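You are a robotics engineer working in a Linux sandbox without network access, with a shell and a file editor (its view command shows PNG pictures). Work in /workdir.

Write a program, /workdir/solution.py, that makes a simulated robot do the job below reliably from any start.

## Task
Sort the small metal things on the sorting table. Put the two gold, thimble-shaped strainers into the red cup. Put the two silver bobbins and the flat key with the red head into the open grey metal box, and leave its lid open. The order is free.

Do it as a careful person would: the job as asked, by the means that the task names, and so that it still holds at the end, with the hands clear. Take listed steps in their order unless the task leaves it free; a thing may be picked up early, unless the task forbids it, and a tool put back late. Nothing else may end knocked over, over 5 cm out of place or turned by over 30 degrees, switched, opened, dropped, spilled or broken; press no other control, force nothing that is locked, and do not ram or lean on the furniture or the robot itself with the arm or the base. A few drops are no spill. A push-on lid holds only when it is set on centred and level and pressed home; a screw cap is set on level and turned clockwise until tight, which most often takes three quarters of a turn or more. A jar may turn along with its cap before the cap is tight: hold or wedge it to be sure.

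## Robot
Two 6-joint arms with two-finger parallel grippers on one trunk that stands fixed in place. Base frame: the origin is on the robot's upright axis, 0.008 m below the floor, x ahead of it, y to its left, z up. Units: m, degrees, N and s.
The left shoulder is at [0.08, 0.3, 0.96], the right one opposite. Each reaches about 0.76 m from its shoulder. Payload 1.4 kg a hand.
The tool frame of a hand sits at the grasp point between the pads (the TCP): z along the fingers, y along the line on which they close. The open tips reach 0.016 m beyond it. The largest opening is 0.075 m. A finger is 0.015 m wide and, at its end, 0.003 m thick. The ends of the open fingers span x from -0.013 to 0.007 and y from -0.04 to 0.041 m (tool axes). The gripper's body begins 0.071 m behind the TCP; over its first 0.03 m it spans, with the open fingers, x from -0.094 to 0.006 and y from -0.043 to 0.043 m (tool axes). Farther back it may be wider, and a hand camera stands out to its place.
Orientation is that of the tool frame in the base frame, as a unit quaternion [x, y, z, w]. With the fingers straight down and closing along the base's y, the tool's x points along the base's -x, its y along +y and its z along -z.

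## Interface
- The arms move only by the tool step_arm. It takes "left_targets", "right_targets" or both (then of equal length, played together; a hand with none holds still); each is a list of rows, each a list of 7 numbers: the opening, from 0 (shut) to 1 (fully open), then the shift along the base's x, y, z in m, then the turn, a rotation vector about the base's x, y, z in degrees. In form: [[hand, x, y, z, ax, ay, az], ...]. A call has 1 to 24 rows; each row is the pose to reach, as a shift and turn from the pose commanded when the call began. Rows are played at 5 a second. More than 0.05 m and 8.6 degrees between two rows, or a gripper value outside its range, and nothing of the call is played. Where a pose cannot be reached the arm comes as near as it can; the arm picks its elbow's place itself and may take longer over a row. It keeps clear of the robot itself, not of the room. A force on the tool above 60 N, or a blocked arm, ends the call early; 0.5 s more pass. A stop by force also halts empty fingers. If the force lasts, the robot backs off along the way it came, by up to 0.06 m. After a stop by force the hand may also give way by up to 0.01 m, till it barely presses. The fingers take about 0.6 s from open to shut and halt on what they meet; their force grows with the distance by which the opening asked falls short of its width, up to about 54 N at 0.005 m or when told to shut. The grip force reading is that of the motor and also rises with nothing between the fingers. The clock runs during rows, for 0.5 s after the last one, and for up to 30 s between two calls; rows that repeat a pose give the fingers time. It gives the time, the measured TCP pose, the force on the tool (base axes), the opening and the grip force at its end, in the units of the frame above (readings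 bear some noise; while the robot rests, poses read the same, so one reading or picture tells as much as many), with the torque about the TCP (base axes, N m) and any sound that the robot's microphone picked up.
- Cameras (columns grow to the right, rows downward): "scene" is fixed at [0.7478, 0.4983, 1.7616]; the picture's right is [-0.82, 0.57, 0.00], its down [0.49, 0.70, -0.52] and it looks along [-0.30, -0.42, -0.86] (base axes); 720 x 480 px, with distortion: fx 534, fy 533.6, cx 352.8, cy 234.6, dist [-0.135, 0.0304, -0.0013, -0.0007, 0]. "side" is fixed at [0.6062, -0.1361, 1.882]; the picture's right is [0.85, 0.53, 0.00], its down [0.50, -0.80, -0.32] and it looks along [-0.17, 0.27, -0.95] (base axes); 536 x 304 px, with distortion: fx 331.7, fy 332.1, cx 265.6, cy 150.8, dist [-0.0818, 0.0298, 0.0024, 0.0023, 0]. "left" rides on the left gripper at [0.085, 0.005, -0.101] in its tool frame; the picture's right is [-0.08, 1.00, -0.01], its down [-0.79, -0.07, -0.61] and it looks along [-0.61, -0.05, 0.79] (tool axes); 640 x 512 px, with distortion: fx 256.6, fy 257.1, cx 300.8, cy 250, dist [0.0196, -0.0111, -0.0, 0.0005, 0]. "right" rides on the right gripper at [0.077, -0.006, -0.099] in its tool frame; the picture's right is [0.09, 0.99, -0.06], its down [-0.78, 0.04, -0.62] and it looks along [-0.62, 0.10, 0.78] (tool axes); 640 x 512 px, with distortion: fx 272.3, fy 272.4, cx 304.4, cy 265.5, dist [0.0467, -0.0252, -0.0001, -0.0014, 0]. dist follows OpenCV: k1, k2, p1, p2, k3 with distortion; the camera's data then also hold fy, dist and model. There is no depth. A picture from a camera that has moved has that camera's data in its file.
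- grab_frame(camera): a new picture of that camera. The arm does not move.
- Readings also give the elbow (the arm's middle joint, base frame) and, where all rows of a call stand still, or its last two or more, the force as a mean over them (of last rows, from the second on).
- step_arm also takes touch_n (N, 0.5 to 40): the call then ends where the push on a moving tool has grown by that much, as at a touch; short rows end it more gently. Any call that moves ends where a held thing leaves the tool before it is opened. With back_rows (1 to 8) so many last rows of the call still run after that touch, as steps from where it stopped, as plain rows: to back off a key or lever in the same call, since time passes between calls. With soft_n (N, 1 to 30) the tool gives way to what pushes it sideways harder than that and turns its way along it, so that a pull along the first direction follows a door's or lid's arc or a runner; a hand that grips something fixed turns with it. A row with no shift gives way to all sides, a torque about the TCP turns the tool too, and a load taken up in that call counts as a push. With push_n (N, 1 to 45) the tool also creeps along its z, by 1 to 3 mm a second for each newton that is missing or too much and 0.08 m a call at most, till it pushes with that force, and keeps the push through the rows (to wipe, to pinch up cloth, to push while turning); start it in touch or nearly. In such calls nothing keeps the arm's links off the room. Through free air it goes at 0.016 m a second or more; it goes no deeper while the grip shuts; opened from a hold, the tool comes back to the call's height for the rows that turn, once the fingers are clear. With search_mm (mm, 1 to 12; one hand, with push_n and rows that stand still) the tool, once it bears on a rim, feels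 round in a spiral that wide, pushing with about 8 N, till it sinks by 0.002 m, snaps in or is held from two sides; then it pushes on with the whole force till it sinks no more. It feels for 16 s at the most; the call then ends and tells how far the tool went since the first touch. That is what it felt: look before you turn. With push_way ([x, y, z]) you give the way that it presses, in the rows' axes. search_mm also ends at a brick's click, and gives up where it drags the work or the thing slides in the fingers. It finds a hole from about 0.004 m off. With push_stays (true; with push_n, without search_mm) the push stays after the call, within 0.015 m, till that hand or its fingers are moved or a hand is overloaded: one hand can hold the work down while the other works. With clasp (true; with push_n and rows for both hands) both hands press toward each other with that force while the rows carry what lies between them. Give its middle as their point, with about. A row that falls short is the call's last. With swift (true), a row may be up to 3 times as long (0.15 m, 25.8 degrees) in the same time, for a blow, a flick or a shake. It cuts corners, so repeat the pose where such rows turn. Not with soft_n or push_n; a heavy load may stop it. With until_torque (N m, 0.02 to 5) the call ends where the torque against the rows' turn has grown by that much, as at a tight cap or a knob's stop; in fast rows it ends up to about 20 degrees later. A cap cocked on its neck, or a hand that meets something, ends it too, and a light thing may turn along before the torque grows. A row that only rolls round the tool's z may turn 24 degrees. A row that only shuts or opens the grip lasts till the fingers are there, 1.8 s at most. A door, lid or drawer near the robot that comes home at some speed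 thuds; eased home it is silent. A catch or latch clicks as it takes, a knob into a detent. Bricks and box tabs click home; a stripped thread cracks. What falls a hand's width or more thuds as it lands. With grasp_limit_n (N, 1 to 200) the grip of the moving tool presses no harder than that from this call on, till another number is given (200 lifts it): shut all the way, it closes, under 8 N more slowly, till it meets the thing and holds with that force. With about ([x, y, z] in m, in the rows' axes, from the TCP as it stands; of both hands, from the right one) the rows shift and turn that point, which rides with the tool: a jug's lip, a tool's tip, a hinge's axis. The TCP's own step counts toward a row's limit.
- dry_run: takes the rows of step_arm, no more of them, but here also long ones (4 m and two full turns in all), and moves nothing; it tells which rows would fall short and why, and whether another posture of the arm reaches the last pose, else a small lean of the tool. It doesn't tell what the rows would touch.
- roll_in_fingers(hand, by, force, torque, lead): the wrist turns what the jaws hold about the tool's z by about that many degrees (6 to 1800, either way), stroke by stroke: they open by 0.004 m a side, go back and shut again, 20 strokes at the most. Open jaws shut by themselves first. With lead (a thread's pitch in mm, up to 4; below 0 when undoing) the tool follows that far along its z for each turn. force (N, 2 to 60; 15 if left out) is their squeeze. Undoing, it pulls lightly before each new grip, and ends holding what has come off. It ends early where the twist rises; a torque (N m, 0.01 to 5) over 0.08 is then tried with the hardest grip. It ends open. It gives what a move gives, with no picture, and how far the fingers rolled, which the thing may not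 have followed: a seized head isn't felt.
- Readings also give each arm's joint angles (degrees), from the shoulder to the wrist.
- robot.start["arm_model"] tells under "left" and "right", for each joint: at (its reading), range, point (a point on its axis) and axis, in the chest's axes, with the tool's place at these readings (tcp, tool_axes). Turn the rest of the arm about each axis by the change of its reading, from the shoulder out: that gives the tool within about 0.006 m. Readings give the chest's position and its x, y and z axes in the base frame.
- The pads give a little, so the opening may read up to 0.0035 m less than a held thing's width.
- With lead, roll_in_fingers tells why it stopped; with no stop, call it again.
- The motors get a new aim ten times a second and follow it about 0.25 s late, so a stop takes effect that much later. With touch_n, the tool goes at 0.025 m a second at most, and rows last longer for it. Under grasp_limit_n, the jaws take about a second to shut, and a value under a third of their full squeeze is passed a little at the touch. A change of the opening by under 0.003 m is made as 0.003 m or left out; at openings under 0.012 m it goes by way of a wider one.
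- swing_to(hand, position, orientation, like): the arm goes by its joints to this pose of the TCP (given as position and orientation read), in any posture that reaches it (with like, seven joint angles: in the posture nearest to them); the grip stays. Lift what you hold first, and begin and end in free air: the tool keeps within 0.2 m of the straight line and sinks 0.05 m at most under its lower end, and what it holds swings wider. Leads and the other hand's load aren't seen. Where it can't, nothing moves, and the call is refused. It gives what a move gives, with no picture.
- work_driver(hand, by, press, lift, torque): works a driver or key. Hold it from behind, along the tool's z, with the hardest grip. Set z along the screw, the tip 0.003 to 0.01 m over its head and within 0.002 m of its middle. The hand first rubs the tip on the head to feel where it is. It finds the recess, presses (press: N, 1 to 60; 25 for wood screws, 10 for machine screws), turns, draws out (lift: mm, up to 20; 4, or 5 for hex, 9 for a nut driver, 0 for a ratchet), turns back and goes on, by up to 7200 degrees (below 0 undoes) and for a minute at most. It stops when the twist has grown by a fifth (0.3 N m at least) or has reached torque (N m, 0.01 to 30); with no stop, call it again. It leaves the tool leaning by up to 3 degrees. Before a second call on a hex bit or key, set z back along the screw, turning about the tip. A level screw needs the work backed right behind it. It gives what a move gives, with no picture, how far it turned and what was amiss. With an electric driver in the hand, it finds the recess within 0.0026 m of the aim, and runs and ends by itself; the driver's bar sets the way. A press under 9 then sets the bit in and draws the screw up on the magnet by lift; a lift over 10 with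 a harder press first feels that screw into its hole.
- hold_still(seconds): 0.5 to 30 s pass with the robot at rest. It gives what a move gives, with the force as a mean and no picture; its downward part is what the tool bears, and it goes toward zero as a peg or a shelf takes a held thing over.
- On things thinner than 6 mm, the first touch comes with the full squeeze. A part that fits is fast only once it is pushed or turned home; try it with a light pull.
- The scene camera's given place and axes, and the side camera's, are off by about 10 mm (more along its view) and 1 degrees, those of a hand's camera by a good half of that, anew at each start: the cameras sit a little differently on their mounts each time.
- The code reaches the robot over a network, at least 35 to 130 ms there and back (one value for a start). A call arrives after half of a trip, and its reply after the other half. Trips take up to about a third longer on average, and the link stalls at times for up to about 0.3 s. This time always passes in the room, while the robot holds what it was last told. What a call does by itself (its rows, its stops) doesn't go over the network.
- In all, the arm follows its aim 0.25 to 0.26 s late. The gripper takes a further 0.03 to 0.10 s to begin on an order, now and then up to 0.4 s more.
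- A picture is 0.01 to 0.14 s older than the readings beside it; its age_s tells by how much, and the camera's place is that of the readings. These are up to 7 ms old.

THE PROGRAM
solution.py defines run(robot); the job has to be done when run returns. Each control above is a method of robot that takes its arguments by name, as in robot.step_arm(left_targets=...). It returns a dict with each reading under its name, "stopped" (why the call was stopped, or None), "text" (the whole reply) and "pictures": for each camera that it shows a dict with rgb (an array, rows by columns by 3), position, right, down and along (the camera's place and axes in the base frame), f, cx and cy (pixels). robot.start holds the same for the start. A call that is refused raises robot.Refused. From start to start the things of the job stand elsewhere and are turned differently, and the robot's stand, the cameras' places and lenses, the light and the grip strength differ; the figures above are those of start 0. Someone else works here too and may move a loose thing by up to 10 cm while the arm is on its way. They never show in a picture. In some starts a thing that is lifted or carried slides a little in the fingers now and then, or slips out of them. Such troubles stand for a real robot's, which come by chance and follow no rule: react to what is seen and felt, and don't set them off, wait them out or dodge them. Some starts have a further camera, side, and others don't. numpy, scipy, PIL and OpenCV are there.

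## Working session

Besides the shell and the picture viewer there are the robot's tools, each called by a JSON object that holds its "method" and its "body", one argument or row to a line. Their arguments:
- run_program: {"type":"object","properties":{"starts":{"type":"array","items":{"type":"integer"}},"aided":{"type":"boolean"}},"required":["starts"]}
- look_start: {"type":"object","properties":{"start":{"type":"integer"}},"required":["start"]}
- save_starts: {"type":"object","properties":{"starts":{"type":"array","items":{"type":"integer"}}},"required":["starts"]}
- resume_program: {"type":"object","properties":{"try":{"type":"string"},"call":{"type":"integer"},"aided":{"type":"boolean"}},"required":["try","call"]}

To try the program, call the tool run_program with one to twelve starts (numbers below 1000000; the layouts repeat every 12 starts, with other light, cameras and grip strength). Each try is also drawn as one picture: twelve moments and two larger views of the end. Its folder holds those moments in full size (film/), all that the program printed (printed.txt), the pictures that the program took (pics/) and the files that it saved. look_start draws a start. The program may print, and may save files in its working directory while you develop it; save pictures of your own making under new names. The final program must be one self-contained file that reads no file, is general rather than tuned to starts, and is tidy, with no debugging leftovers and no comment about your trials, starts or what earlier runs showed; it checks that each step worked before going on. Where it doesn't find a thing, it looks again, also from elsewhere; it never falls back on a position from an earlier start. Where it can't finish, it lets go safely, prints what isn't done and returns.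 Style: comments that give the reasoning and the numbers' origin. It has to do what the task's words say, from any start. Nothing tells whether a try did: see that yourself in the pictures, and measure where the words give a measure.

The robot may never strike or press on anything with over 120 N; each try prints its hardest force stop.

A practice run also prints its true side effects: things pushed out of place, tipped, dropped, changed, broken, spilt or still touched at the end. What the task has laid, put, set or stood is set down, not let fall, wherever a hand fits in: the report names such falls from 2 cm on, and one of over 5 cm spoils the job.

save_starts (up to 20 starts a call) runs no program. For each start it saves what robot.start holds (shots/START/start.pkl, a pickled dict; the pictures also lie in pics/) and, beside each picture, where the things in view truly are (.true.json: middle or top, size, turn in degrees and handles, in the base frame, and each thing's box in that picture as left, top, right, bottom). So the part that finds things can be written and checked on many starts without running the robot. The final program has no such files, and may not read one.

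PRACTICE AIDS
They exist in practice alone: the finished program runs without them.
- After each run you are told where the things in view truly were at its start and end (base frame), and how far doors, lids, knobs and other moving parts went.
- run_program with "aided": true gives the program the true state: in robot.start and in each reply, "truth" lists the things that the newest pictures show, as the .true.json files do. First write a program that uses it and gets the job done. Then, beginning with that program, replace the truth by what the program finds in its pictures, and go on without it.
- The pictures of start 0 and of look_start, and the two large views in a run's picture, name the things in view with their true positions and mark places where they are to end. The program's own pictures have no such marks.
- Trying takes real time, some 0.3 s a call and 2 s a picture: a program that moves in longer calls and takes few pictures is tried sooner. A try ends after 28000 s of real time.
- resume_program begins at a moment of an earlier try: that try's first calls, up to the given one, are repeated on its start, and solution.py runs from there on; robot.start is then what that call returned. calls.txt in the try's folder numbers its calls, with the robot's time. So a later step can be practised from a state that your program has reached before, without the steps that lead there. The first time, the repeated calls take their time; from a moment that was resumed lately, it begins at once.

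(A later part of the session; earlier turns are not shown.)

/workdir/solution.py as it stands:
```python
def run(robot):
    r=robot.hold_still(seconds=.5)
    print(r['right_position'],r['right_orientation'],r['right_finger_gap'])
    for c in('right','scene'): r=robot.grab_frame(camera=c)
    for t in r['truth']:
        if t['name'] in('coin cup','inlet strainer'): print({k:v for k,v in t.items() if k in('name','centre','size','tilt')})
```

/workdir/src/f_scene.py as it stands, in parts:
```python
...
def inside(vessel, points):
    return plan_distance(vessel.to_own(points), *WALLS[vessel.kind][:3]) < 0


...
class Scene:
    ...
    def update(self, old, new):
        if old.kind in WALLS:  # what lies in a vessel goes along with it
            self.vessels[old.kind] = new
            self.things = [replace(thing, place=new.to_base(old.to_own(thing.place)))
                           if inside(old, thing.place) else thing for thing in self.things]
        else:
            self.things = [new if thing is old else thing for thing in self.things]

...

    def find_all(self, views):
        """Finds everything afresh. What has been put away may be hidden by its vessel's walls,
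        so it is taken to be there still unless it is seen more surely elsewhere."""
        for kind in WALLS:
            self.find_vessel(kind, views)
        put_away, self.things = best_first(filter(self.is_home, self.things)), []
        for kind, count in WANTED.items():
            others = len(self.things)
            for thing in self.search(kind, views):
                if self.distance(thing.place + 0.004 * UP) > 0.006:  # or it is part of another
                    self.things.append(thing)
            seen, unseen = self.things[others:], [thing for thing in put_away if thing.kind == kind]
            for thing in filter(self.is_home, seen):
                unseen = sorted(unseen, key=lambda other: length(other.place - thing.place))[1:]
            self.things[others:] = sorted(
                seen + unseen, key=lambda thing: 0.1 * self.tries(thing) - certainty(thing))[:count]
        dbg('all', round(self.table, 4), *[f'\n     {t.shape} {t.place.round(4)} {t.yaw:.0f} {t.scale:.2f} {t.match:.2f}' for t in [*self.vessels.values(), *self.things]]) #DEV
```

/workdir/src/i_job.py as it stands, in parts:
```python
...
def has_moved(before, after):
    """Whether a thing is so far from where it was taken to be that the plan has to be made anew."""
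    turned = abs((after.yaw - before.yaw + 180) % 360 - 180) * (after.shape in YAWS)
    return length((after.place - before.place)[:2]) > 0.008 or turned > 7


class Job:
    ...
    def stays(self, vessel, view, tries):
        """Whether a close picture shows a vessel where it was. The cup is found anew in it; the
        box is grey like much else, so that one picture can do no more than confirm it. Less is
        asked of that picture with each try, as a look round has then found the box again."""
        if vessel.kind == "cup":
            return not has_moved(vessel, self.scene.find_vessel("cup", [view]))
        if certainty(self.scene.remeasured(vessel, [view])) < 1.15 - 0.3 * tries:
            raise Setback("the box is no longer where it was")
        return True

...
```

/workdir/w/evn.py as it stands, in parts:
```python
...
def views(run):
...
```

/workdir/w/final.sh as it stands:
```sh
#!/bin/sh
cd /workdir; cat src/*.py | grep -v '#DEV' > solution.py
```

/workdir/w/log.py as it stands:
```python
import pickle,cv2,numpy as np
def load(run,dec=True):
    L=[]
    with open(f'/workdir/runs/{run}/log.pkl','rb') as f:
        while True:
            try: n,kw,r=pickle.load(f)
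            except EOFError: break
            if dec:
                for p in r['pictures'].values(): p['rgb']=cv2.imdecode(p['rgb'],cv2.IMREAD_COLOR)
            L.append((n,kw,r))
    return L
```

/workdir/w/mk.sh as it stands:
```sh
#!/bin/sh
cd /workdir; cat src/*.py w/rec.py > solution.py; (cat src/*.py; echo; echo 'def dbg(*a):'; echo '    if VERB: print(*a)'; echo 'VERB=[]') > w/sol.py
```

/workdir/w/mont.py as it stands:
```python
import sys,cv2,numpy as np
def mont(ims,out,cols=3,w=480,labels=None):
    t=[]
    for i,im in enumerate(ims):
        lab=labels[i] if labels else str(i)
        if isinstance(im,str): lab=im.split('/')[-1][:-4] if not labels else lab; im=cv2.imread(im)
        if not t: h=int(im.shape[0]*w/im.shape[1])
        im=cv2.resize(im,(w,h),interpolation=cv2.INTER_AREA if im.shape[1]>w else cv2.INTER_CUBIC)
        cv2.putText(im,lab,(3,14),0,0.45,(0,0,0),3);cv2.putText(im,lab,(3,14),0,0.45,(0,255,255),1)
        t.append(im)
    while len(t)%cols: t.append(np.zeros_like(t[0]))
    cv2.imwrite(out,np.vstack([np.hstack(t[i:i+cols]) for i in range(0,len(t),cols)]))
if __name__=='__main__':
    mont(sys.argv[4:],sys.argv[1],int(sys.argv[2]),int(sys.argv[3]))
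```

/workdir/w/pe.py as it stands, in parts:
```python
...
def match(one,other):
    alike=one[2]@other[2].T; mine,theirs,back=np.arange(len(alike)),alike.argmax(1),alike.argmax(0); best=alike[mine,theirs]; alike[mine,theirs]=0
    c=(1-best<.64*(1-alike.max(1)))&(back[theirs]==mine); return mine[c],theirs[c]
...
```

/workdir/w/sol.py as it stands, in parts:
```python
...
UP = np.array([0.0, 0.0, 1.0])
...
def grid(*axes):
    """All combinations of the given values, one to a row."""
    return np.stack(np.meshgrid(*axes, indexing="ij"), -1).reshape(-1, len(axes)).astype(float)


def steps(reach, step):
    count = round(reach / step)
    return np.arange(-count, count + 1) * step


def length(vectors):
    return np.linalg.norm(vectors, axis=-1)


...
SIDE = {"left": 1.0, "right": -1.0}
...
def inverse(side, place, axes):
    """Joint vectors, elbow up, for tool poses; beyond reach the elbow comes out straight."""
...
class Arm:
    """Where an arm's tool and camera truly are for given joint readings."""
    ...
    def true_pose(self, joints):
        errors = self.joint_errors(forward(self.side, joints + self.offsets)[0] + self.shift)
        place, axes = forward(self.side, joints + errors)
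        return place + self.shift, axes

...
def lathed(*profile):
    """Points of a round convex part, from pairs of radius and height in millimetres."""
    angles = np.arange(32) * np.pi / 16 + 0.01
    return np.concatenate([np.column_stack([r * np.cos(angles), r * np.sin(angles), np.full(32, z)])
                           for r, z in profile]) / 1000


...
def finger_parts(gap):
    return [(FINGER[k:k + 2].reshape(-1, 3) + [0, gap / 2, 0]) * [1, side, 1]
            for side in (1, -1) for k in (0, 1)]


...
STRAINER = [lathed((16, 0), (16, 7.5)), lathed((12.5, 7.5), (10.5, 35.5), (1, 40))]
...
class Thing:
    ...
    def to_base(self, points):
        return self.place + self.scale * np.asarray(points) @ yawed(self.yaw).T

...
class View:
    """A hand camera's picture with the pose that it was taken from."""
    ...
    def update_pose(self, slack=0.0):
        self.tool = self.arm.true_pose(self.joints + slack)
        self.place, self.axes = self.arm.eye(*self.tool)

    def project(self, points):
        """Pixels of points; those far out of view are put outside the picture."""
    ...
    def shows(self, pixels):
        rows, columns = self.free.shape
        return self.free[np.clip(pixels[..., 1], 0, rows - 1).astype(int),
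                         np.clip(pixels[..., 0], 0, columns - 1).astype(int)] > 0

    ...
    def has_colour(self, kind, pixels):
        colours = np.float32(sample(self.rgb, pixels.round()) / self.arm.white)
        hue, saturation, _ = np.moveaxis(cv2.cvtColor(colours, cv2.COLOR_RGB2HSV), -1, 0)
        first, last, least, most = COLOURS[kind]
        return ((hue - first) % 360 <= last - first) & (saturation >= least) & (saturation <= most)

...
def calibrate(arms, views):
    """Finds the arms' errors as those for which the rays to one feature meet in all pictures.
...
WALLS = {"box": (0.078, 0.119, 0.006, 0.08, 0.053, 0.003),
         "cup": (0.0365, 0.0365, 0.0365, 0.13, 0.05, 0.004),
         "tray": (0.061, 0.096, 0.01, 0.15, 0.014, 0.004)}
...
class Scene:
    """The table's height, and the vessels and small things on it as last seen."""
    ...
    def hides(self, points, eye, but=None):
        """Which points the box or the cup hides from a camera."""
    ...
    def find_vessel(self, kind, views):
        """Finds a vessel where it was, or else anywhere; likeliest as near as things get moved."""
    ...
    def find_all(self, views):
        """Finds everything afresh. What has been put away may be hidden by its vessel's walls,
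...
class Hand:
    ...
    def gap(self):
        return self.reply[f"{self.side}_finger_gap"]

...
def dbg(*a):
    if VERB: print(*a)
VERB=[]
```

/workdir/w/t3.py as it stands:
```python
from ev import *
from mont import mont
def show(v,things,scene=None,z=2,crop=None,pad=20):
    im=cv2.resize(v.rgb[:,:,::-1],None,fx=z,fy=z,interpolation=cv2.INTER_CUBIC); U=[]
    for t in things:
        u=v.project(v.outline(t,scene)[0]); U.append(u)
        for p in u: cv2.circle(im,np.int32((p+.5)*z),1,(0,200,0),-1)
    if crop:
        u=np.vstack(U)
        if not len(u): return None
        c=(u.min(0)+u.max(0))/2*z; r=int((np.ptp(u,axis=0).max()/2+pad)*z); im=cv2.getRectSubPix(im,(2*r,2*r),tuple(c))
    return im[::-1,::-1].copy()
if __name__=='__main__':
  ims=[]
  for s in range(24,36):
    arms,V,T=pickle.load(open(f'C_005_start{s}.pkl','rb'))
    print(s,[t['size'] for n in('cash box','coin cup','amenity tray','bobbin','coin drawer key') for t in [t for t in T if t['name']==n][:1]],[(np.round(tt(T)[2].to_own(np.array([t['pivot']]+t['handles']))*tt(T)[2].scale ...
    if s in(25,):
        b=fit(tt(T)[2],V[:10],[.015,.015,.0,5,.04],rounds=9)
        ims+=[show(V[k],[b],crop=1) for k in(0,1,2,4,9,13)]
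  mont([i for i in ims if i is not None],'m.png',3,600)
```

{"method": "resume_program", "body": {
  "try": "028_start507",
  "call": 96,
  "aided": true
}}

```text
start 507: the program ran to its end; ended at 175 s after 3 calls; force stops 0; side effects: strainer is still touched; picture: runs/030_start507/film.png
truly, at the start (base frame, m): inlet strainer middle [0.494, -0.063, 0.888], turned -114.0 degrees; coin cup middle [0.681, -0.1, 0.889], turned 79.0 degrees; inlet strainer middle [0.509, -0.249, 0.884], turned -50.0 degrees; bobbin middle [0.508, 0.016, 0.874], turned 59.0 degrees; cash box middle [0.61, 0.217, 0.892], turned -94.0 degrees; bobbin middle [0.494, 0.33, 0.87], turned -139.0 degrees; coin drawer key middle [0.469, 0.234, 0.867], turned 91.0 degrees; amenity tray middle [0.52, -0.033, 0.871], turned -105.0 degrees; table napkin middle [0.556, 0.593, 0.882], its own corners [[0.583, 0.681, 0.864], [0.632, 0.541, 0.901], [0.543, 0.462, 0.866], [0.514, 0.623, 0.864]], 35% lying open; cash box lid middle [0.749, 0.207, 1.008], turned to 105.0 degrees (shut 0.0, open 105.0); ticket printer print key middle [0.794, 0.194, 0.912], slid to -0.0 (shut 0.0, open 0.003); laundry scale tare button middle [0.814, -0.213, 0.928], slid to -0.0 (shut 0.0, open 0.002)
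truly, at the end (base frame, m): inlet strainer middle [0.667, -0.093, 0.888], turned -51.0 degrees; coin cup middle [0.681, -0.097, 0.889], turned 78.0 degrees; inlet strainer middle [0.668, -0.103, 0.928], turned -31.0 degrees; bobbin middle [0.508, 0.016, 0.874], turned 59.0 degrees; cash box middle [0.61, 0.217, 0.892], turned -94.0 degrees; bobbin middle [0.494, 0.33, 0.87], turned -139.0 degrees; coin drawer key middle [0.469, 0.234, 0.867], turned 91.0 degrees; amenity tray middle [0.52, -0.033, 0.871], turned -105.0 degrees; laundry scale tare button middle [0.814, -0.213, 0.928], slid to -0.0 (shut 0.0, open 0.002); laundry scale middle [0.955, -0.147, 1.074], turned -88.0 degrees; ticket printer print key middle [0.794, 0.194, 0.912], slid to -0.0 (shut 0.0, open 0.003); cash box lid middle [0.749, 0.207, 1.008], turned to 105.0 degrees (shut 0.0, open 105.0); ticket printer middle [0.841, 0.19, 0.919], turned -94.0 degrees; table napkin middle [0.556, 0.593, 0.882], its own corners [[0.583, 0.681, 0.864], [0.632, 0.541, 0.901], [0.543, 0.462, 0.866], [0.514, 0.623, 0.864]], 35% lying open; ticket printer lid middle [0.936, 0.183, 0.955], turned to -0.0 degrees (shut 0.0, open 100.0)
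truly, parts that move: cash box lid turns from 0 (shut) to 105 (open) degrees: 105 at the start, 105 to 105 on the way, 105 at the end; ticket printer print key slides from 0 (shut) to 3 (open) mm: -0 at the start, -0 to -0 on the way, -0 at the end; laundry scale tare button slides from 0 (shut) to 2 (open) mm: -0 at the start, -0 to -0 on the way, -0 at the end; ticket printer lid turns from 0 (shut) to 100 (open) degrees: -0 at the start, -0 to -0 on the way, -0 at the end
[0.6668, -0.1102, 0.9348] [-0.24, 0.874, 0.156, 0.392] 0.0185
{'name': 'inlet strainer', 'centre': [0.667, -0.093, 0.888], 'size': [0.032, 0.032, 0.04], 'tilt': 0}
{'name': 'coin cup', 'centre': [0.681, -0.097, 0.889], 'size': [0.09, 0.088, 0.05], 'tilt': 0}
{'name': 'inlet strainer', 'centre': [0.668, -0.103, 0.928], 'size': [0.032, 0.032, 0.04], 'tilt': 2}
```

{"method": "resume_program", "body": {
  "try": "028_start507",
  "call": 97,
  "aided": true
}}

```text
start 507: the program ran to its end; ended at 177 s after 3 calls; force stops 0; side effects: the hand isn't clear of strainer; picture: runs/031_start507/film.png
truly, at the start (base frame, m): inlet strainer middle [0.494, -0.063, 0.888], turned -114.0 degrees; coin cup middle [0.681, -0.1, 0.889], turned 79.0 degrees; inlet strainer middle [0.509, -0.249, 0.884], turned -50.0 degrees; bobbin middle [0.508, 0.016, 0.874], turned 59.0 degrees; cash box middle [0.61, 0.217, 0.892], turned -94.0 degrees; bobbin middle [0.494, 0.33, 0.87], turned -139.0 degrees; coin drawer key middle [0.469, 0.234, 0.867], turned 91.0 degrees; amenity tray middle [0.52, -0.033, 0.871], turned -105.0 degrees; table napkin middle [0.556, 0.593, 0.882], its own corners [[0.583, 0.681, 0.864], [0.632, 0.541, 0.901], [0.543, 0.462, 0.866], [0.514,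 0.623, 0.864]], 35% lying open; cash box lid middle [0.749, 0.207, 1.008], turned to 105.0 degrees (shut 0.0, open 105.0); ticket printer print key middle [0.794, 0.194, 0.912], slid to -0.0 (shut 0.0, open 0.003); laundry scale tare button middle [0.814, -0.213, 0.928], slid to -0.0 (shut 0.0, open 0.002)
truly, at the end (base frame, m): inlet strainer middle [0.669, -0.091, 0.888], turned -53.0 degrees; coin cup middle [0.681, -0.097, 0.889], turned 78.0 degrees; inlet strainer middle [0.657, -0.107, 0.913], turned -26.0 degrees; bobbin middle [0.508, 0.016, 0.874], turned 59.0 degrees; cash box middle [0.61, 0.217, 0.892], turned -94.0 degrees; bobbin middle [0.494, 0.33, 0.87], turned -139.0 degrees; coin drawer key middle [0.469, 0.234, 0.867], turned 91.0 degrees; amenity tray middle [0.52, -0.033, 0.871], turned -105.0 degrees; laundry scale tare button middle [0.814, -0.213, 0.928], slid to -0.0 (shut 0.0, open 0.002); laundry scale middle [0.955, -0.147, 1.074], turned -88.0 degrees; ticket printer print key middle [0.794, 0.194, 0.912], slid to -0.0 (shut 0.0, open 0.003); cash box lid middle [0.749, 0.207, 1.008], turned to 105.0 degrees (shut 0.0, open 105.0); ticket printer middle [0.841, 0.19, 0.919], turned -94.0 degrees; table napkin middle [0.556, 0.593, 0.882], its own corners [[0.583, 0.681, 0.864], [0.632, 0.541, 0.901], [0.543, 0.462, 0.866], [0.514, 0.623, 0.864]], 35% lying open; ticket printer lid middle [0.936, 0.183, 0.955], turned to -0.0 degrees (shut 0.0, open 100.0)
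truly, parts that move: cash box lid turns from 0 (shut) to 105 (open) degrees: 105 at the start, 105 to 105 on the way, 105 at the end; ticket printer print key slides from 0 (shut) to 3 (open) mm: -0 at the start, -0 to -0 on the way, -0 at the end; laundry scale tare button slides from 0 (shut) to 2 (open) mm: -0 at the start, -0 to -0 on the way, -0 at the end; ticket printer lid turns from 0 (shut) to 100 (open) degrees: -0 at the start, -0 to -0 on the way, -0 at the end
[0.663, -0.111, 0.932] [-0.239, 0.879, 0.156, 0.382] 0.0255
{'name': 'inlet strainer', 'centre': [0.669, -0.091, 0.888], 'size': [0.032, 0.032, 0.04], 'tilt': 0}
{'name': 'coin cup', 'centre': [0.681, -0.097, 0.889], 'size': [0.09, 0.088, 0.05], 'tilt': 0}
{'name': 'inlet strainer', 'centre': [0.657, -0.107, 0.913], 'size': [0.032, 0.032, 0.04], 'tilt': 55}
```

{"method": "resume_program", "body": {
  "try": "028_start507",
  "call": 94,
  "aided": true
}}

```text
start 507: the program ran to its end; ended at 172 s after 3 calls; force stops 0; side effects: strainer is still touched; picture: runs/032_start507/film.png
truly, at the start (base frame, m): inlet strainer middle [0.494, -0.063, 0.888], turned -114.0 degrees; coin cup middle [0.681, -0.1, 0.889], turned 79.0 degrees; inlet strainer middle [0.509, -0.249, 0.884], turned -50.0 degrees; bobbin middle [0.508, 0.016, 0.874], turned 59.0 degrees; cash box middle [0.61, 0.217, 0.892], turned -94.0 degrees; bobbin middle [0.494, 0.33, 0.87], turned -139.0 degrees; coin drawer key middle [0.469, 0.234, 0.867], turned 91.0 degrees; amenity tray middle [0.52, -0.033, 0.871], turned -105.0 degrees; table napkin middle [0.556, 0.593, 0.882], its own corners [[0.583, 0.681, 0.864], [0.632, 0.541, 0.901], [0.543, 0.462, 0.866], [0.514, 0.623, 0.864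]], 35% lying open; cash box lid middle [0.749, 0.207, 1.008], turned to 105.0 degrees (shut 0.0, open 105.0); ticket printer print key middle [0.794, 0.194, 0.912], slid to -0.0 (shut 0.0, open 0.003); laundry scale tare button middle [0.814, -0.213, 0.928], slid to -0.0 (shut 0.0, open 0.002)
truly, at the end (base frame, m): inlet strainer middle [0.667, -0.093, 0.888], turned -51.0 degrees; coin cup middle [0.681, -0.097, 0.889], turned 78.0 degrees; inlet strainer middle [0.663, -0.105, 0.931], turned -30.0 degrees; bobbin middle [0.508, 0.016, 0.874], turned 59.0 degrees; cash box middle [0.61, 0.217, 0.892], turned -94.0 degrees; bobbin middle [0.494, 0.33, 0.87], turned -139.0 degrees; coin drawer key middle [0.469, 0.234, 0.867], turned 91.0 degrees; amenity tray middle [0.52, -0.033, 0.871], turned -105.0 degrees; laundry scale tare button middle [0.814, -0.213, 0.928], slid to -0.0 (shut 0.0, open 0.002); laundry scale middle [0.955, -0.147, 1.074], turned -88.0 degrees; ticket printer print key middle [0.794, 0.194, 0.912], slid to -0.0 (shut 0.0, open 0.003); cash box lid middle [0.749, 0.207, 1.008], turned to 105.0 degrees (shut 0.0, open 105.0); ticket printer middle [0.841, 0.19, 0.919], turned -94.0 degrees; table napkin middle [0.556, 0.593, 0.882], its own corners [[0.583, 0.681, 0.864], [0.632, 0.541, 0.901], [0.543, 0.462, 0.866], [0.514, 0.623, 0.864]], 35% lying open; ticket printer lid middle [0.936, 0.183, 0.955], turned to -0.0 degrees (shut 0.0, open 100.0)
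truly, parts that move: cash box lid turns from 0 (shut) to 105 (open) degrees: 105 at the start, 105 to 105 on the way, 105 at the end; ticket printer print key slides from 0 (shut) to 3 (open) mm: -0 at the start, -0 to -0 on the way, -0 at the end; laundry scale tare button slides from 0 (shut) to 2 (open) mm: -0 at the start, -0 to -0 on the way, -0 at the end; ticket printer lid turns from 0 (shut) to 100 (open) degrees: -0 at the start, -0 to -0 on the way, -0 at the end
[0.6612, -0.1097, 0.94] [-0.241, 0.883, 0.156, 0.371] 0.0185
{'name': 'inlet strainer', 'centre': [0.667, -0.093, 0.888], 'size': [0.032, 0.032, 0.04], 'tilt': 0}
{'name': 'coin cup', 'centre': [0.681, -0.097, 0.889], 'size': [0.09, 0.088, 0.05], 'tilt': 0}
{'name': 'inlet strainer', 'centre': [0.663, -0.105, 0.931], 'size': [0.032, 0.032, 0.04], 'tilt': 4}
```

{"method": "save_starts", "body": {
  "starts": [504,505,506,507,508,509,510,511,512,513,514,515]
}}

```text
shots/504: start.pkl, pics/000_scene.true.json, pics/000_right.true.json, pics/000_left.true.json, pics/000_side.true.json
shots/505: start.pkl, pics/000_scene.true.json, pics/000_right.true.json, pics/000_left.true.json, pics/000_side.true.json
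shots/506: start.pkl, pics/000_scene.true.json, pics/000_right.true.json, pics/000_left.true.json, pics/000_side.true.json
shots/507: start.pkl, pics/000_scene.true.json, pics/000_right.true.json, pics/000_left.true.json, pics/000_side.true.json
shots/508: start.pkl, pics/000_scene.true.json, pics/000_right.true.json, pics/000_left.true.json, pics/000_side.true.json
shots/509: start.pkl, pics/000_scene.true.json, pics/000_right.true.json, pics/000_left.true.json, pics/000_side.true.json
shots/510: start.pkl, pics/000_scene.true.json, pics/000_right.true.json, pics/000_left.true.json, pics/000_side.true.json
shots/511: start.pkl, pics/000_scene.true.json, pics/000_right.true.json, pics/000_left.true.json, pics/000_side.true.json
shots/512: start.pkl, pics/000_scene.true.json, pics/000_right.true.json, pics/000_left.true.json, pics/000_side.true.json
shots/513: start.pkl, pics/000_scene.true.json, pics/000_right.true.json, pics/000_left.true.json, pics/000_side.true.json
shots/514: start.pkl, pics/000_scene.true.json, pics/000_right.true.json, pics/000_left.true.json, pics/000_side.true.json
shots/515: start.pkl, pics/000_scene.true.json, pics/000_right.true.json, pics/000_left.true.json, pics/000_side.true.json
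```

```bash
cd /workdir && sh w/final.sh && cmp solution.py w/final_v3.py; grep -n "again cup\|release\|!!\|gripped strainer\|again strainer" runs/029_start507/out.txt | cut -c1-150; cat w/cupt.py | head -50
```

```text
51:[55]    again strainer [ 0.4928 -0.0637  0.8642] [18.8 11.9  0. ] 0 15
63:[72]    again cup [ 0.681  -0.102   0.8581] [-0.1 -0.4 -0.4] 0 55
82:[75]    again strainer [ 0.543  -0.0276  0.8619] [1.5 2.8 0. ] 0 39
83:[75]    again cup [ 0.6808 -0.1023  0.8577] [-0.4  2.5  0.5] 0 55
85:[75]    again strainer [ 0.5445 -0.0248  0.8619] [-0.1 -0.1  0. ] 0 39
89:[78]    again strainer [ 0.5445 -0.0248  0.8619] [ 1.  -1.3  0. ] 0 36
93:[82] gripped strainer [ 0.5455 -0.0261  0.8619] 0.0194 [-0.      0.0005 -0.0011]
97:[86]    again cup [ 0.6808 -0.1023  0.8577] [-2.8  4.5  2.6] 0 49
103:[91] release [ 0.6835 -0.1138  0.8643] fall 0.0124 tip 0.0 False
105:[94]    again strainer [ 0.6835 -0.1138  0.8643] [-12.  -1.   0.] 0 31
106:[94]    again cup [ 0.6781 -0.0978  0.8603] [ 3.6 -5.4 -1.9] 0 55
112:[97]    again strainer [ 0.5064 -0.2518  0.8616] [1.2 0.6 0. ] 0 54
114:[97]    again strainer [ 0.5076 -0.2512  0.8616] [-0.   0.1  0. ] 0 54
117:[100]    again strainer [ 0.5076 -0.2512  0.8616] [-0.8  1.7  0. ] 0 51
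120:[103] gripped strainer [ 0.5068 -0.2495  0.8616] 0.0189 [-0.0003  0.0005  0.0011]
124:[107]    again cup [ 0.6817 -0.1032  0.8584] [-6.2  8.5  2.8] 0 54
126:[109]    again cup [ 0.6755 -0.0947  0.8612] [ 2.1 -1.1 -1. ] 0 48
132:[114] release [ 0.689  -0.0829  0.8642] fall 0.0117 tip 3.0 False
134:[117]    again strainer [ 0.689  -0.0829  0.8642] [-2.8  4.6  0. ] 0 17
135:[117]    again cup [ 0.6776 -0.0958  0.8602] [-1.9  0.1  0.8] 0 47
160:[136] release [0.583  0.1751 0.8632] fall 0.0011 tip 1.0 False
181:[152] release [0.5914 0.2535 0.8632] fall 0.0034 tip 0.0 False
205:[170] release [0.6366 0.2877 0.8632] fall 0.0019 tip 0.0 False
219:[190]    again cup [ 0.6756 -0.0956  0.861 ] [ 4.3 -4.7 -2.4] 0 53
from ev import *
from log import load
np.set_printoptions(precision=0)
for a in sys.argv[1:]:
    run,*rs=a.split(':'); L=load(run,False); arms=pickle.load(open(f'C_{run}.pkl','rb'))[0]; print(run)
    for rr in rs:
      for k in range(*map(int,rr.split('-'))):
        n,kw,r=L[k]
        if n!='step_arm': continue
        h='left' if 'left_targets' in kw else 'right'; p,R=arms[h].true_pose(inverse(h,*read_pose(r,h))); B=yawed(arms[h].bearing(p))
        T=r['truth']; c=[t for t in T if t['name']=='coin cup']; S=sorted([t for t in T if t['name']=='inlet strainer'],key=lambda t:length(t['centre']-p))
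        if not c: continue
        c0=np.r_[c[0]['centre'][:2],c[0]['foot_top_z'][0]]
        print(k,h[0],'cup',c0[:2]*1000,c[0]['tilt'],'tcp',(p-c0)@B*1000,'tilt',round(np.degrees(np.arccos(-R[2,2]))),'gap',round(r[h+'_finger_gap']*1000),*[f"| {(np.r_[t['centre'][:2],t['foot_top_z'][0]]-c0)@B*1000} t{t['tilt']}" for t in S],np.array(r[h+'_ft_force'])@B)
```

```bash
cd /workdir/w && cat > r507.py <<'E'
from evn import *
from t3 import show
from mont import mont
np.set_printoptions(precision=4,suppress=True)
run='028_start507'
V=views(run); names=[int(f.split('/')[-1][:3]) for f in sorted(glob.glob(f'../runs/{run}/pics/*.png')) if '/000' not in f]
V=dict(zip(names,V)); sol.VERB.append(1)
S=[V[k] for k in V if k<=66]; sc=Scene(S); sc.find_all(S)
pickle.dump((V,sc),open('X507.pkl','wb'))
ims=[]
for k in(83,86,96,113,123):
    v=V[k]; print(k,'tcp',v.tool[0],'z',v.tool[1][:,2]); c=sc.find_vessel('cup',[v]); ims.append(show(v,[c],crop=1,pad=50))
arm=V[83].arm
for p,q in(([0.6612, -0.1097, 0.94],[-0.241, 0.883, 0.156, 0.371]),([0.6668, -0.1102, 0.9348],[-0.24, 0.874, 0.156, 0.392]),([0.663, -0.111, 0.932],[-0.239, 0.879, 0.156, 0.382])):
    j=inverse('right',np.array(p),Rotation.from_quat(q).as_matrix()); P,A=arm.true_pose(j); print(P,P+A@[-.001,0,.006],np.degrees(j))
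mont(ims,'m.png',3,420)
E
python r507.py 2>&1 | grep -v "^search"
```

```text
all 0.8607 
     box [0.6096 0.2155 0.8609] -4 1.06 0.28 
     cup [ 0.6802 -0.1016  0.8584] 0 1.00 0.53 
     tray [ 0.5181 -0.0336  0.8602] 165 1.00 0.48 
     key [0.4689 0.22   0.8606] 91 1.00 0.43 
     strainer [ 0.5066 -0.2501  0.8603] 0 1.00 0.54 
     strainer [ 0.4927 -0.0629  0.8642] 0 1.00 0.40 
     bobbin [0.4949 0.3302 0.8593] 0 1.00 0.35 
     bobbin [0.5073 0.0155 0.8635] 0 1.00 0.32
83 tcp [ 0.6792 -0.0902  0.9712] z [ 0.6005  0.5962 -0.5328]
   again cup [ 0.6802 -0.1016  0.8584] [-5.7  6.2  2.1] 0 52
86 tcp [ 0.6716 -0.0871  0.9561] z [ 0.5642  0.5992 -0.568 ]
   again cup [ 0.6746 -0.0954  0.8605] [-1.1  3.7  0.8] 0 43
96 tcp [ 0.6713 -0.0778  0.9488] z [ 0.5721  0.6035 -0.5554]
   again cup [ 0.6735 -0.0917  0.8614] [ 4.7 -4.8 -2.6] 0 48
113 tcp [ 0.6654 -0.1113  0.9673] z [ 0.6393  0.419  -0.6448]
   again cup [ 0.6782 -0.0965  0.8588] [-4.3  5.6  2.7] 0 53
123 tcp [ 0.6566 -0.1066  0.9404] z [ 0.6158  0.4213 -0.6658]
   again cup [ 0.6739 -0.091   0.8615] [ 5.1 -6.6 -3. ] 0 53
[ 0.6596 -0.1041  0.9386] [ 0.6638 -0.1011  0.9354] [13.5779 58.6788 35.9925 40.5564 17.7903 -9.5775]
[ 0.665  -0.1046  0.9337] [ 0.6693 -0.1017  0.9307] [13.3783 56.1808 43.384  33.0095 17.8957 -9.4192]
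[ 0.6612 -0.1054  0.9308] [ 0.6656 -0.1025  0.9277] [13.4043 56.3559 42.9718 34.5177 17.8182 -9.3755]
```

View /workdir/w/m.png

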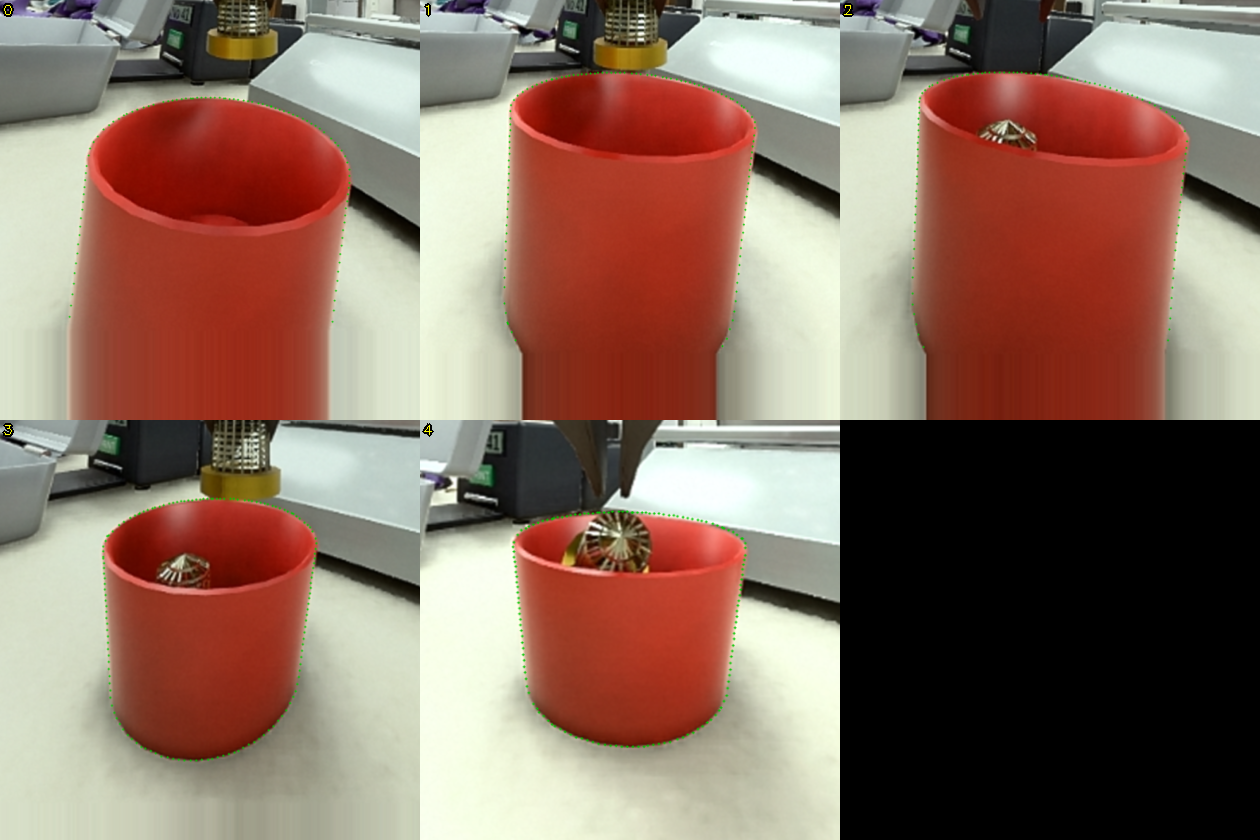

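```bash
cd /workdir/w && cat > rel.py <<'E'
import glob,re,numpy as np,pickle
from log import load
np.set_printoptions(precision=0,suppress=True)
for f in sorted(glob.glob('../runs/0[12]*/out.txt')):
    run=f.split('/')[2]
    if run[:3] not in('013','015','016','018','022','029'): continue
    kind=None; out=[]; L=None
    for l in open(f):
        if '== sort' in l: kind=l.split('sort ')[1].split(' [')[0]
        m=re.match(r'\[(\d+)\] release \[(.*?)\] fall (\S+) tip (\S+) ?(\S*)',l)
        if m and 'strainer' in kind:
            s=f'f{float(m[3])*1000:.0f}{"R" if m[5]=="True" else ""}'
            if run[:3] in('013','018','022','029'):
                L=L or load(run,False); k=int(m[1]); p=np.array(m[2].split(),float)
                def rel(k):
                    T=L[k][2].get('truth',[]); c=[t for t in T if t['name']=='coin cup']
                    if not c: return '?'
                    return ' '.join(f"{(np.array(t['centre'])-c[0]['centre'])*1000}t{t['tilt']}" for t in T if t['name']=='inlet strainer' and np.linalg.norm(np.array(t['centre'])[:2]-c[0]['centre'][:2])<.05)
                s+=f' {rel(k)} > {rel(k+3)}'
            out.append(s)
        if 'felt' in l or 'other side' in l: out.append(l.split('!!')[1].strip())
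    print(run[:3],run[-3:],' | '.join(out))
E
python rel.py
```

```text
013 t60 f32 [ 9. 12. -1.]t180 [ -4. -17.  37.]t17 > [12. 18. -1.]t180 [-11.  -5.  -1.]t0
013 t62 f2 [-2. 15.  1.]t3 > [-3. 15. -1.]t0 | f10 [-4. 15. -1.]t0 [13. -3. 13.]t6 > [-5. 15. -1.]t0 [ 18. -13.   2.]t15
013 t65 
013 t66 f27 [20.  9. -1.]t180 [-19.  13.  34.]t10 > [21.  9. -1.]t180 [-9. 14. -1.]t0
013 t69 
013 t71 f26 [16.  9. -2.]t0 [ -2. -16.  28.]t18 > [16. 11. -2.]t0 [  1. -18.  -2.]t0
015 120 f18 | f19
015 121 f10 | f6
015 122 f7 | f19
015 123 f29R | f40R | f20
015 124 f10 | f5
015 125 f7 | f6
015 126 f20R | f19
015 127 f13 | f34
015 128 f11 | f20
015 129 f-0
015 130 f5 | f13
015 131 f46R | f43R | f38 | f24
016 204 f18 | f22R
016 205 f-1 | f14
016 206 f5 | f14
016 207 f23R | f31
016 208 f10 | f6
016 209 f32R | f16
016 210 f22 | f19
016 211 f20R | f8
016 212 f24R | f18
016 213 f1 | f1
016 214 f10 | f22
016 215 f20 | f25
018 306 f15 [  9. -12.  17.]t3 > [  7. -12.  -1.]t0 | f16 [  7. -11.  -1.]t0 [-18.  -4.   8.]t3 > [  8. -11.  -1.]t0 [-23.   0.   3.]t17
018 307 f-0 [12. 11. -1.]t1 > [13. 11. -1.]t0 | f11 [13. 11. -1.]t0 [-13. -17.  11.]t9 > [13. 11. -1.]t0 [ -5. -15.  -1.]t0
022 215 f28 [-14.  16.  31.]t15 > [ 3.  1. -9.]t102 | f25 [ 4.  3. -9.]t102 [-15. -15.  28.]t12 > [ 4. 11. -9.]t102 [-12. -11.  -9.]t102 | felt 0.0201 0.0
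022 311 f26 [-6. 19. 26.]t15 > [-5.  4. -9.]t102 | f21 [-5.  5. -9.]t102 [-13. -11.  22.]t12 > [15. 10. -9.]t103 [-12.  -9.  -2.]t0 | felt 0.0198 0.0
022 318 f11 [ 1. 13. 14.]t3 > [ 7. 15. -1.]t0 | f19 [ 7. 15. -1.]t0 [-15.  -3.  20.]t3 > [10. 16. -1.]t0 [-14.  -6.  -1.]t0 | felt 0.019 0.0
022 323 f20 [-11.  17.  21.]t15 > [11.  8. -9.]t102 | f21 [11.  8. -9.]t102 [-13. -12.  24.]t12 > [12. 11. -9.]t102 [ -9. -10.  -2.]t0 | felt 0.019 0.0
022 335 f24 [-11.  16.  27.]t14 > [ -4. -18.  -9.]t101 | f28 [ -4. -18.  -9.]t101 [ -5. -16.  32.]t13 > [ -3. -14.  -9.]t102 [12. 14.  3.]t57 | felt 0.0194 0.0
022 347 f25 [-16.  10.  26.]t12 > [ 10. -15.  -9.]t103 | f29 [ 10. -15.  -9.]t103 [-10. -15.  31.]t18 > [ 11. -12.  -9.]t103 [-21. -12.  18.]t45 | felt 0.0203 0.0119
029 507 f12 [ -2. -10.  22.]t1 > [ -2. -10.  -1.]t0 | f12 [ -2. -10.  -1.]t0 [ 8. 18. 16.]t3 > [ -3. -13.  -1.]t0 [ 7. 21.  2.]t15
029 515 f20 [-18.  12.  21.]t11 > [-16.  11.  -2.]t0 | f18 [-16.  11.  -2.]t0 [ -9. -20.  21.]t14 > [-14.  14.  -2.]t0 [ -5. -16.  -2.]t0 | felt 0.0201 0.0159
```

```bash
cd /workdir/w && cat > tipd.py <<'E'
from evn import *
from log import load
import re
for run in sys.argv[1:]:
    L=load(run); st=L[0][2]; arms={s:Arm(s,st) for s in SIDE}; V=[]; gap={}
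    for k,(n,kw,r) in enumerate(L):
        for s in SIDE: gap[s]=r.get(s+'_finger_gap',gap.get(s))
        if n=='grab_frame':
            s=kw['camera']; v=View(r['pictures'][s],arms[s],finger_parts(gap[s])); v.k=k; v.gap=gap[s]; v.T=r.get('truth'); V.append(v)
    Ts=[r.get('truth',[]) for n,kw,r in L]; del L
    calibrate(list(arms.values()),V[:24]); out=[]
    for v in V[24:]:
        v.update_pose(); T=Ts[v.k-1]; c=[t for t in T if t['name']=='coin cup']
        if not c or length((v.tool[0]-c[0]['centre'])[:2])>.05: continue
        S=[t for t in T if t['name']=='inlet strainer' and length((np.array(t['centre'])-c[0]['centre'])[:2])<.06]
        held=[t for t in S if t['centre'][2]-c[0]['centre'][2]>.035]
        if held: v.in_front=v.in_front+[1.15*(np.vstack(STRAINER)-[0,0,.034])@v.tool[1]]
        out.append((v,c[0],[t for t in S if t not in held]))
    sc=Scene(V[:24]); sc.find_vessel('cup',V[:24]); sc.det=sc.last=sc.guesses=None
    pickle.dump((sc,out),open(f'T_{run}.pkl','wb'))
E
export OMP_NUM_THREADS=1 OPENBLAS_NUM_THREADS=1
ls ../runs | grep -E '^(013|018|019|022|029|010)_' | timeout 560 xargs -P2 -n1 python tipd.py 2>&1 | tail; ls T_*.pkl | wc -l
```

```text
28
```

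```bash
cd /workdir/w && cat > tipe.py <<'E'
from evn import *
from mont import mont
np.set_printoptions(precision=0,suppress=True)
TIP=lathed((1,39),(5,37),(9,34),(9,30))[::2]
def tip(self,view):
    cup=self.vessels['cup']
    spots=grid(steps(.021,.003),steps(.021,.003),[WALLS['cup'][5]]); spots=cup.to_base(spots[length(spots[:,:2])<.022])
    points=spots[:,None]+TIP; pixels=view.project(points)
    seen=view.shows(pixels)&~self.hides(points,view.place)
    score=np.mean(seen*np.where(view.has_colour('cup',pixels),-1,1),1)
    return spots[score.argmax()],score.max()
ims=[]
for f in sorted(glob.glob('T_*.pkl'))+['X507.pkl']:
    if f[0]=='X':
        V,sc=pickle.load(open(f,'rb')); c={'centre':[.681,-.097,.889]}; s=[{'centre':[.667,-.093,.888],'tilt':0}]; out=[(V[k],c,s*(k>90)) for k in(83,86,96,113)]
        for v,*_ in out: v.k=0
    else: sc,out=pickle.load(open(f,'rb'))
    row=[]
    for v,c,S in out:
        if len(S)>1: continue
        sc.things=[]
        try: cup=sc.find_vessel('cup',[v])
        except Setback: continue
        p,s=tip(sc,v); e=(p-cup.place)[:2]*1000
        if not S: row.append(f'empty {s:.2f}')
        else:
            t=(np.array(S[0]['centre'])-c['centre'])[:2]*1000; row.append(f"t{S[0]['tilt']} {s:.2f} err {length(e-t):.0f}")
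        if (S and s>.1 and length(e-t)>8) or (not S and s>.1):
            u=v.project(cup.place[None]+.04*UP)[0]; im=v.rgb[:,:,::-1].copy()
            for q in v.project(p+TIP)[::3]: im[int(q[1])%512,int(q[0])%640]=(0,255,0)
            ims.append(cv2.getRectSubPix(im,(220,220),tuple(u))[::-1,::-1].copy())
    print(f[2:5],f[-7:-4],' | '.join(row))
if ims: mont(ims[:18],'m.png',6,220)
E
python tipe.py
```

```text
010 t48 t102 0.69 err 13
010 t49 empty -0.73 | t0 0.66 err 1 | t0 0.47 err 2
010 t51 empty -0.66 | t0 0.62 err 2
010 t52 
010 t55 empty -0.44 | t0 0.59 err 2
010 t58 empty -0.48 | t0 0.72 err 2
013 t60 t180 1.00 err 5
013 t62 empty -0.50 | t0 0.72 err 0 | t0 0.70 err 0 | t0 0.56 err 0
013 t65 t180 1.00 err 3 | t180 1.00 err 2 | t180 1.00 err 7 | t180 1.00 err 5
013 t66 t180 1.00 err 6
013 t69 empty 0.00
013 t71 t0 0.31 err 4
018 306 empty 0.00 | t0 0.64 err 1 | t0 0.56 err 1
018 307 empty -0.50 | t0 1.00 err 2 | t0 0.97 err 4
019 204 empty -0.22 | empty -0.33 | t0 1.00 err 4 | t0 1.00 err 4 | t0 0.75 err 22
019 209 empty -0.86 | empty -0.86 | t0 0.59 err 1 | t0 0.50 err 4 | t0 0.47 err 1
019 306 empty -0.56 | empty -0.12 | t102 0.30 err 25 | t102 0.00 err 35 | t102 0.38 err 29
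019 307 empty -0.48 | empty -0.50 | t0 0.94 err 1 | t0 0.97 err 1 | t0 0.92 err 5
019 310 empty -0.17 | empty -0.12 | t0 0.72 err 1 | t0 0.66 err 13 | t0 0.69 err 3
019 311 empty 0.00 | empty -0.16 | t102 0.00 err 35 | t102 -0.23 err 29 | t102 -0.12 err 29 | t102 0.02 err 29 | t102 0.09 err 35
022 215 empty -0.33 | t102 -0.20 err 25 | t102 0.25 err 24
022 311 empty 0.00 | t102 0.00 err 19 | t102 0.05 err 15
022 318 empty -0.48 | t0 0.56 err 3 | t0 0.62 err 1
022 323 empty 0.00 | t102 0.17 err 34 | t102 0.08 err 32
022 335 empty -0.36 | t101 -0.09 err 21 | t101 -0.36 err 21
022 347 empty -0.19 | t103 -0.23 err 32 | t103 -0.17 err 32
029 507 empty -0.53 | t0 0.58 err 5 | t0 0.70 err 2 | t0 0.73 err 2
029 515 empty -0.30 | t0 0.52 err 3 | t0 0.45 err 3
07. 507 empty -0.70 | empty -0.41 | t0 0.61 err 1 | t0 0.66 err 4
```

View /workdir/w/m.png

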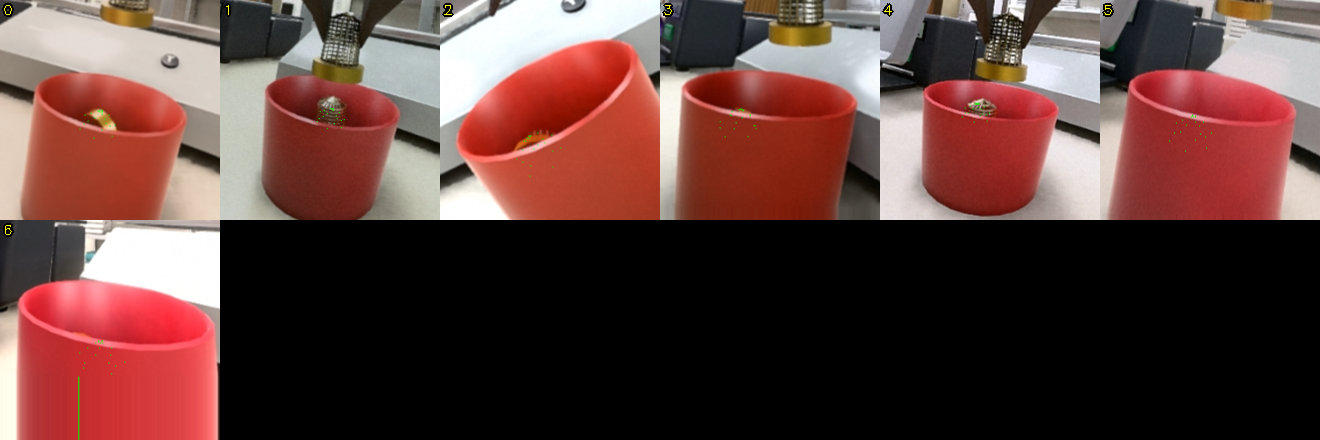

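```bash
cd /workdir && python - <<'E'
p='src/f_scene.py'; s=open(p).read()
old='''    def find_all(self, views):
'''
new='''    def find_tip(self, view):
        """Finds a lone strainer in the cup, where it may have hopped aside as it was let go. If it
        is upright, its tip shows over the rim against the red wall, with more red above it."""
        cup = self.vessels["cup"]
        within = [thing for thing in self.things if inside(cup, thing.place)]
        spots = grid(steps(0.021, 0.003), steps(0.021, 0.003), [WALLS["cup"][5]])
        spots = cup.to_base(spots[length(spots) < 0.022])  # where its collar fits

        def redness(part):
            """For each spot and point, 1 if it is red, -1 if not, and 0 if it is hidden."""
            points = spots[:, None] + part[::2]
            pixels = view.project(points)
            seen = view.shows(pixels) & ~self.hides(points, view.place)
            return seen * np.where(view.has_colour("cup", pixels), 1, -1)

        matches = (np.minimum(redness(lathed((5, 44))), 0).mean(1) / 2
                   - redness(lathed((9, 30), (9, 34), (5, 37), (1, 39))).mean(1))
        self.tip = spots[matches.argmax()], matches.max() #DEV
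        dbg('   tip', len(within), matches.max().round(2), (spots[matches.argmax()] - cup.place)[:2] * 1000, [(t.place - cup.place)[:2] * 1000 for t in within]) #DEV
        if len(within) == 1 and matches.max() > 0.4:  # the rim's own shine stays below this
            self.update(within[0], replace(within[0], place=spots[matches.argmax()]))

    def find_all(self, views):
'''
assert old in s; open(p,'w').write(s.replace(old,new))
p='src/i_job.py'; s=open(p).read()
old='''            return not has_moved(vessel, self.scene.find_vessel("cup", [view]))
'''
new='''            found = self.scene.find_vessel("cup", [view])
            self.scene.find_tip(view)
            return not has_moved(vessel, found)
'''
assert old in s; s=s.replace(old,new)
open(p,'w').write(s)
E
sh w/mk.sh; cd w; sed -i 's/p,s=tip(sc,v);/sc.find_tip(v); p,s=sc.tip;/' tipe.py; python tipe.py | sed 's/empty -[0-9.]* | //g'
```

```text
010 t48 t102 0.69 err 13
010 t49 t0 0.66 err 1 | t0 0.47 err 2
010 t51 t0 0.55 err 6
010 t52 
010 t55 t0 0.59 err 2
010 t58 t0 0.72 err 2
013 t60 t180 1.00 err 1
013 t62 t0 0.72 err 0 | t0 0.70 err 0 | t0 0.56 err 0
013 t65 t180 0.84 err 7 | t180 0.81 err 7 | t180 0.78 err 6 | t180 0.53 err 1
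013 t66 t180 0.81 err 6
013 t69 empty -0.02
013 t71 t0 0.31 err 4
018 306 empty 0.00 | t0 0.64 err 1 | t0 0.56 err 1
018 307 t0 1.00 err 2 | t0 0.97 err 4
019 204 t0 1.00 err 4 | t0 1.00 err 4 | t0 0.75 err 22
019 209 t0 0.53 err 1 | t0 0.44 err 4 | t0 0.38 err 1
019 306 t102 -0.08 err 25 | t102 0.00 err 33 | t102 0.38 err 29
019 307 t0 0.94 err 1 | t0 0.97 err 1 | t0 0.91 err 1
019 310 t0 0.72 err 1 | t0 0.66 err 13 | t0 0.69 err 3
019 311 empty 0.00 | t102 -0.08 err 21 | t102 -0.34 err 20 | t102 -0.27 err 20 | t102 -0.11 err 30 | t102 0.03 err 33
022 215 t102 -0.34 err 24 | t102 0.25 err 24
022 311 empty 0.00 | t102 0.00 err 18 | t102 0.05 err 15
022 318 t0 0.56 err 3 | t0 0.62 err 1
022 323 t102 0.17 err 34 | t102 0.02 err 31
022 335 t101 -0.17 err 23 | t101 -0.42 err 17
022 347 t103 -0.34 err 33 | t103 -0.27 err 34
029 507 t0 0.58 err 5 | t0 0.70 err 2 | t0 0.73 err 2
029 515 t0 0.52 err 3 | t0 0.45 err 3
07. 507 t0 0.55 err 1 | t0 0.62 err 4
```

```bash
cd /workdir && python - <<'E'
p='src/f_scene.py'; s=open(p).read()
old='''        matches = (np.minimum(redness(lathed((5, 44))), 0).mean(1) / 2
                   - redness(lathed((9, 30), (9, 34), (5, 37), (1, 39))).mean(1))
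'''
new='''        tip, above = lathed((9, 30), (9, 34), (5, 37), (1, 39)), lathed((4, 44))
        matches = -redness(tip).mean(1) - (redness(above) < 1).mean(1) / 2
'''
assert old in s; open(p,'w').write(s.replace(old,new))
E
sh w/mk.sh; cd w; python tipe.py | sed 's/empty -[0-9.]* | //g' | grep t0
```

```text
010 t49 t0 0.66 err 1 | t0 0.36 err 5
010 t51 t0 0.62 err 2
010 t55 t0 0.59 err 2
010 t58 t0 0.72 err 2
013 t62 t0 0.72 err 0 | t0 0.70 err 0 | t0 0.56 err 0
013 t71 t0 0.31 err 4
018 306 t0 0.64 err 1 | t0 0.56 err 1
018 307 t0 1.00 err 2 | t0 0.97 err 4
019 204 t0 1.00 err 4 | t0 0.56 err 15 | t0 0.25 err 22
019 209 t0 0.50 err 1 | t0 0.50 err 4 | t0 0.47 err 1
019 307 t0 0.94 err 1 | t0 0.97 err 1 | t0 0.91 err 1
019 310 t0 0.72 err 1 | t0 0.16 err 13 | t0 0.69 err 3
022 318 t0 0.56 err 3 | t0 0.62 err 1
029 507 t0 0.58 err 5 | t0 0.70 err 2 | t0 0.73 err 2
029 515 t0 0.52 err 3 | t0 0.45 err 3
07. 507 t0 0.53 err 4 | t0 0.66 err 4
```

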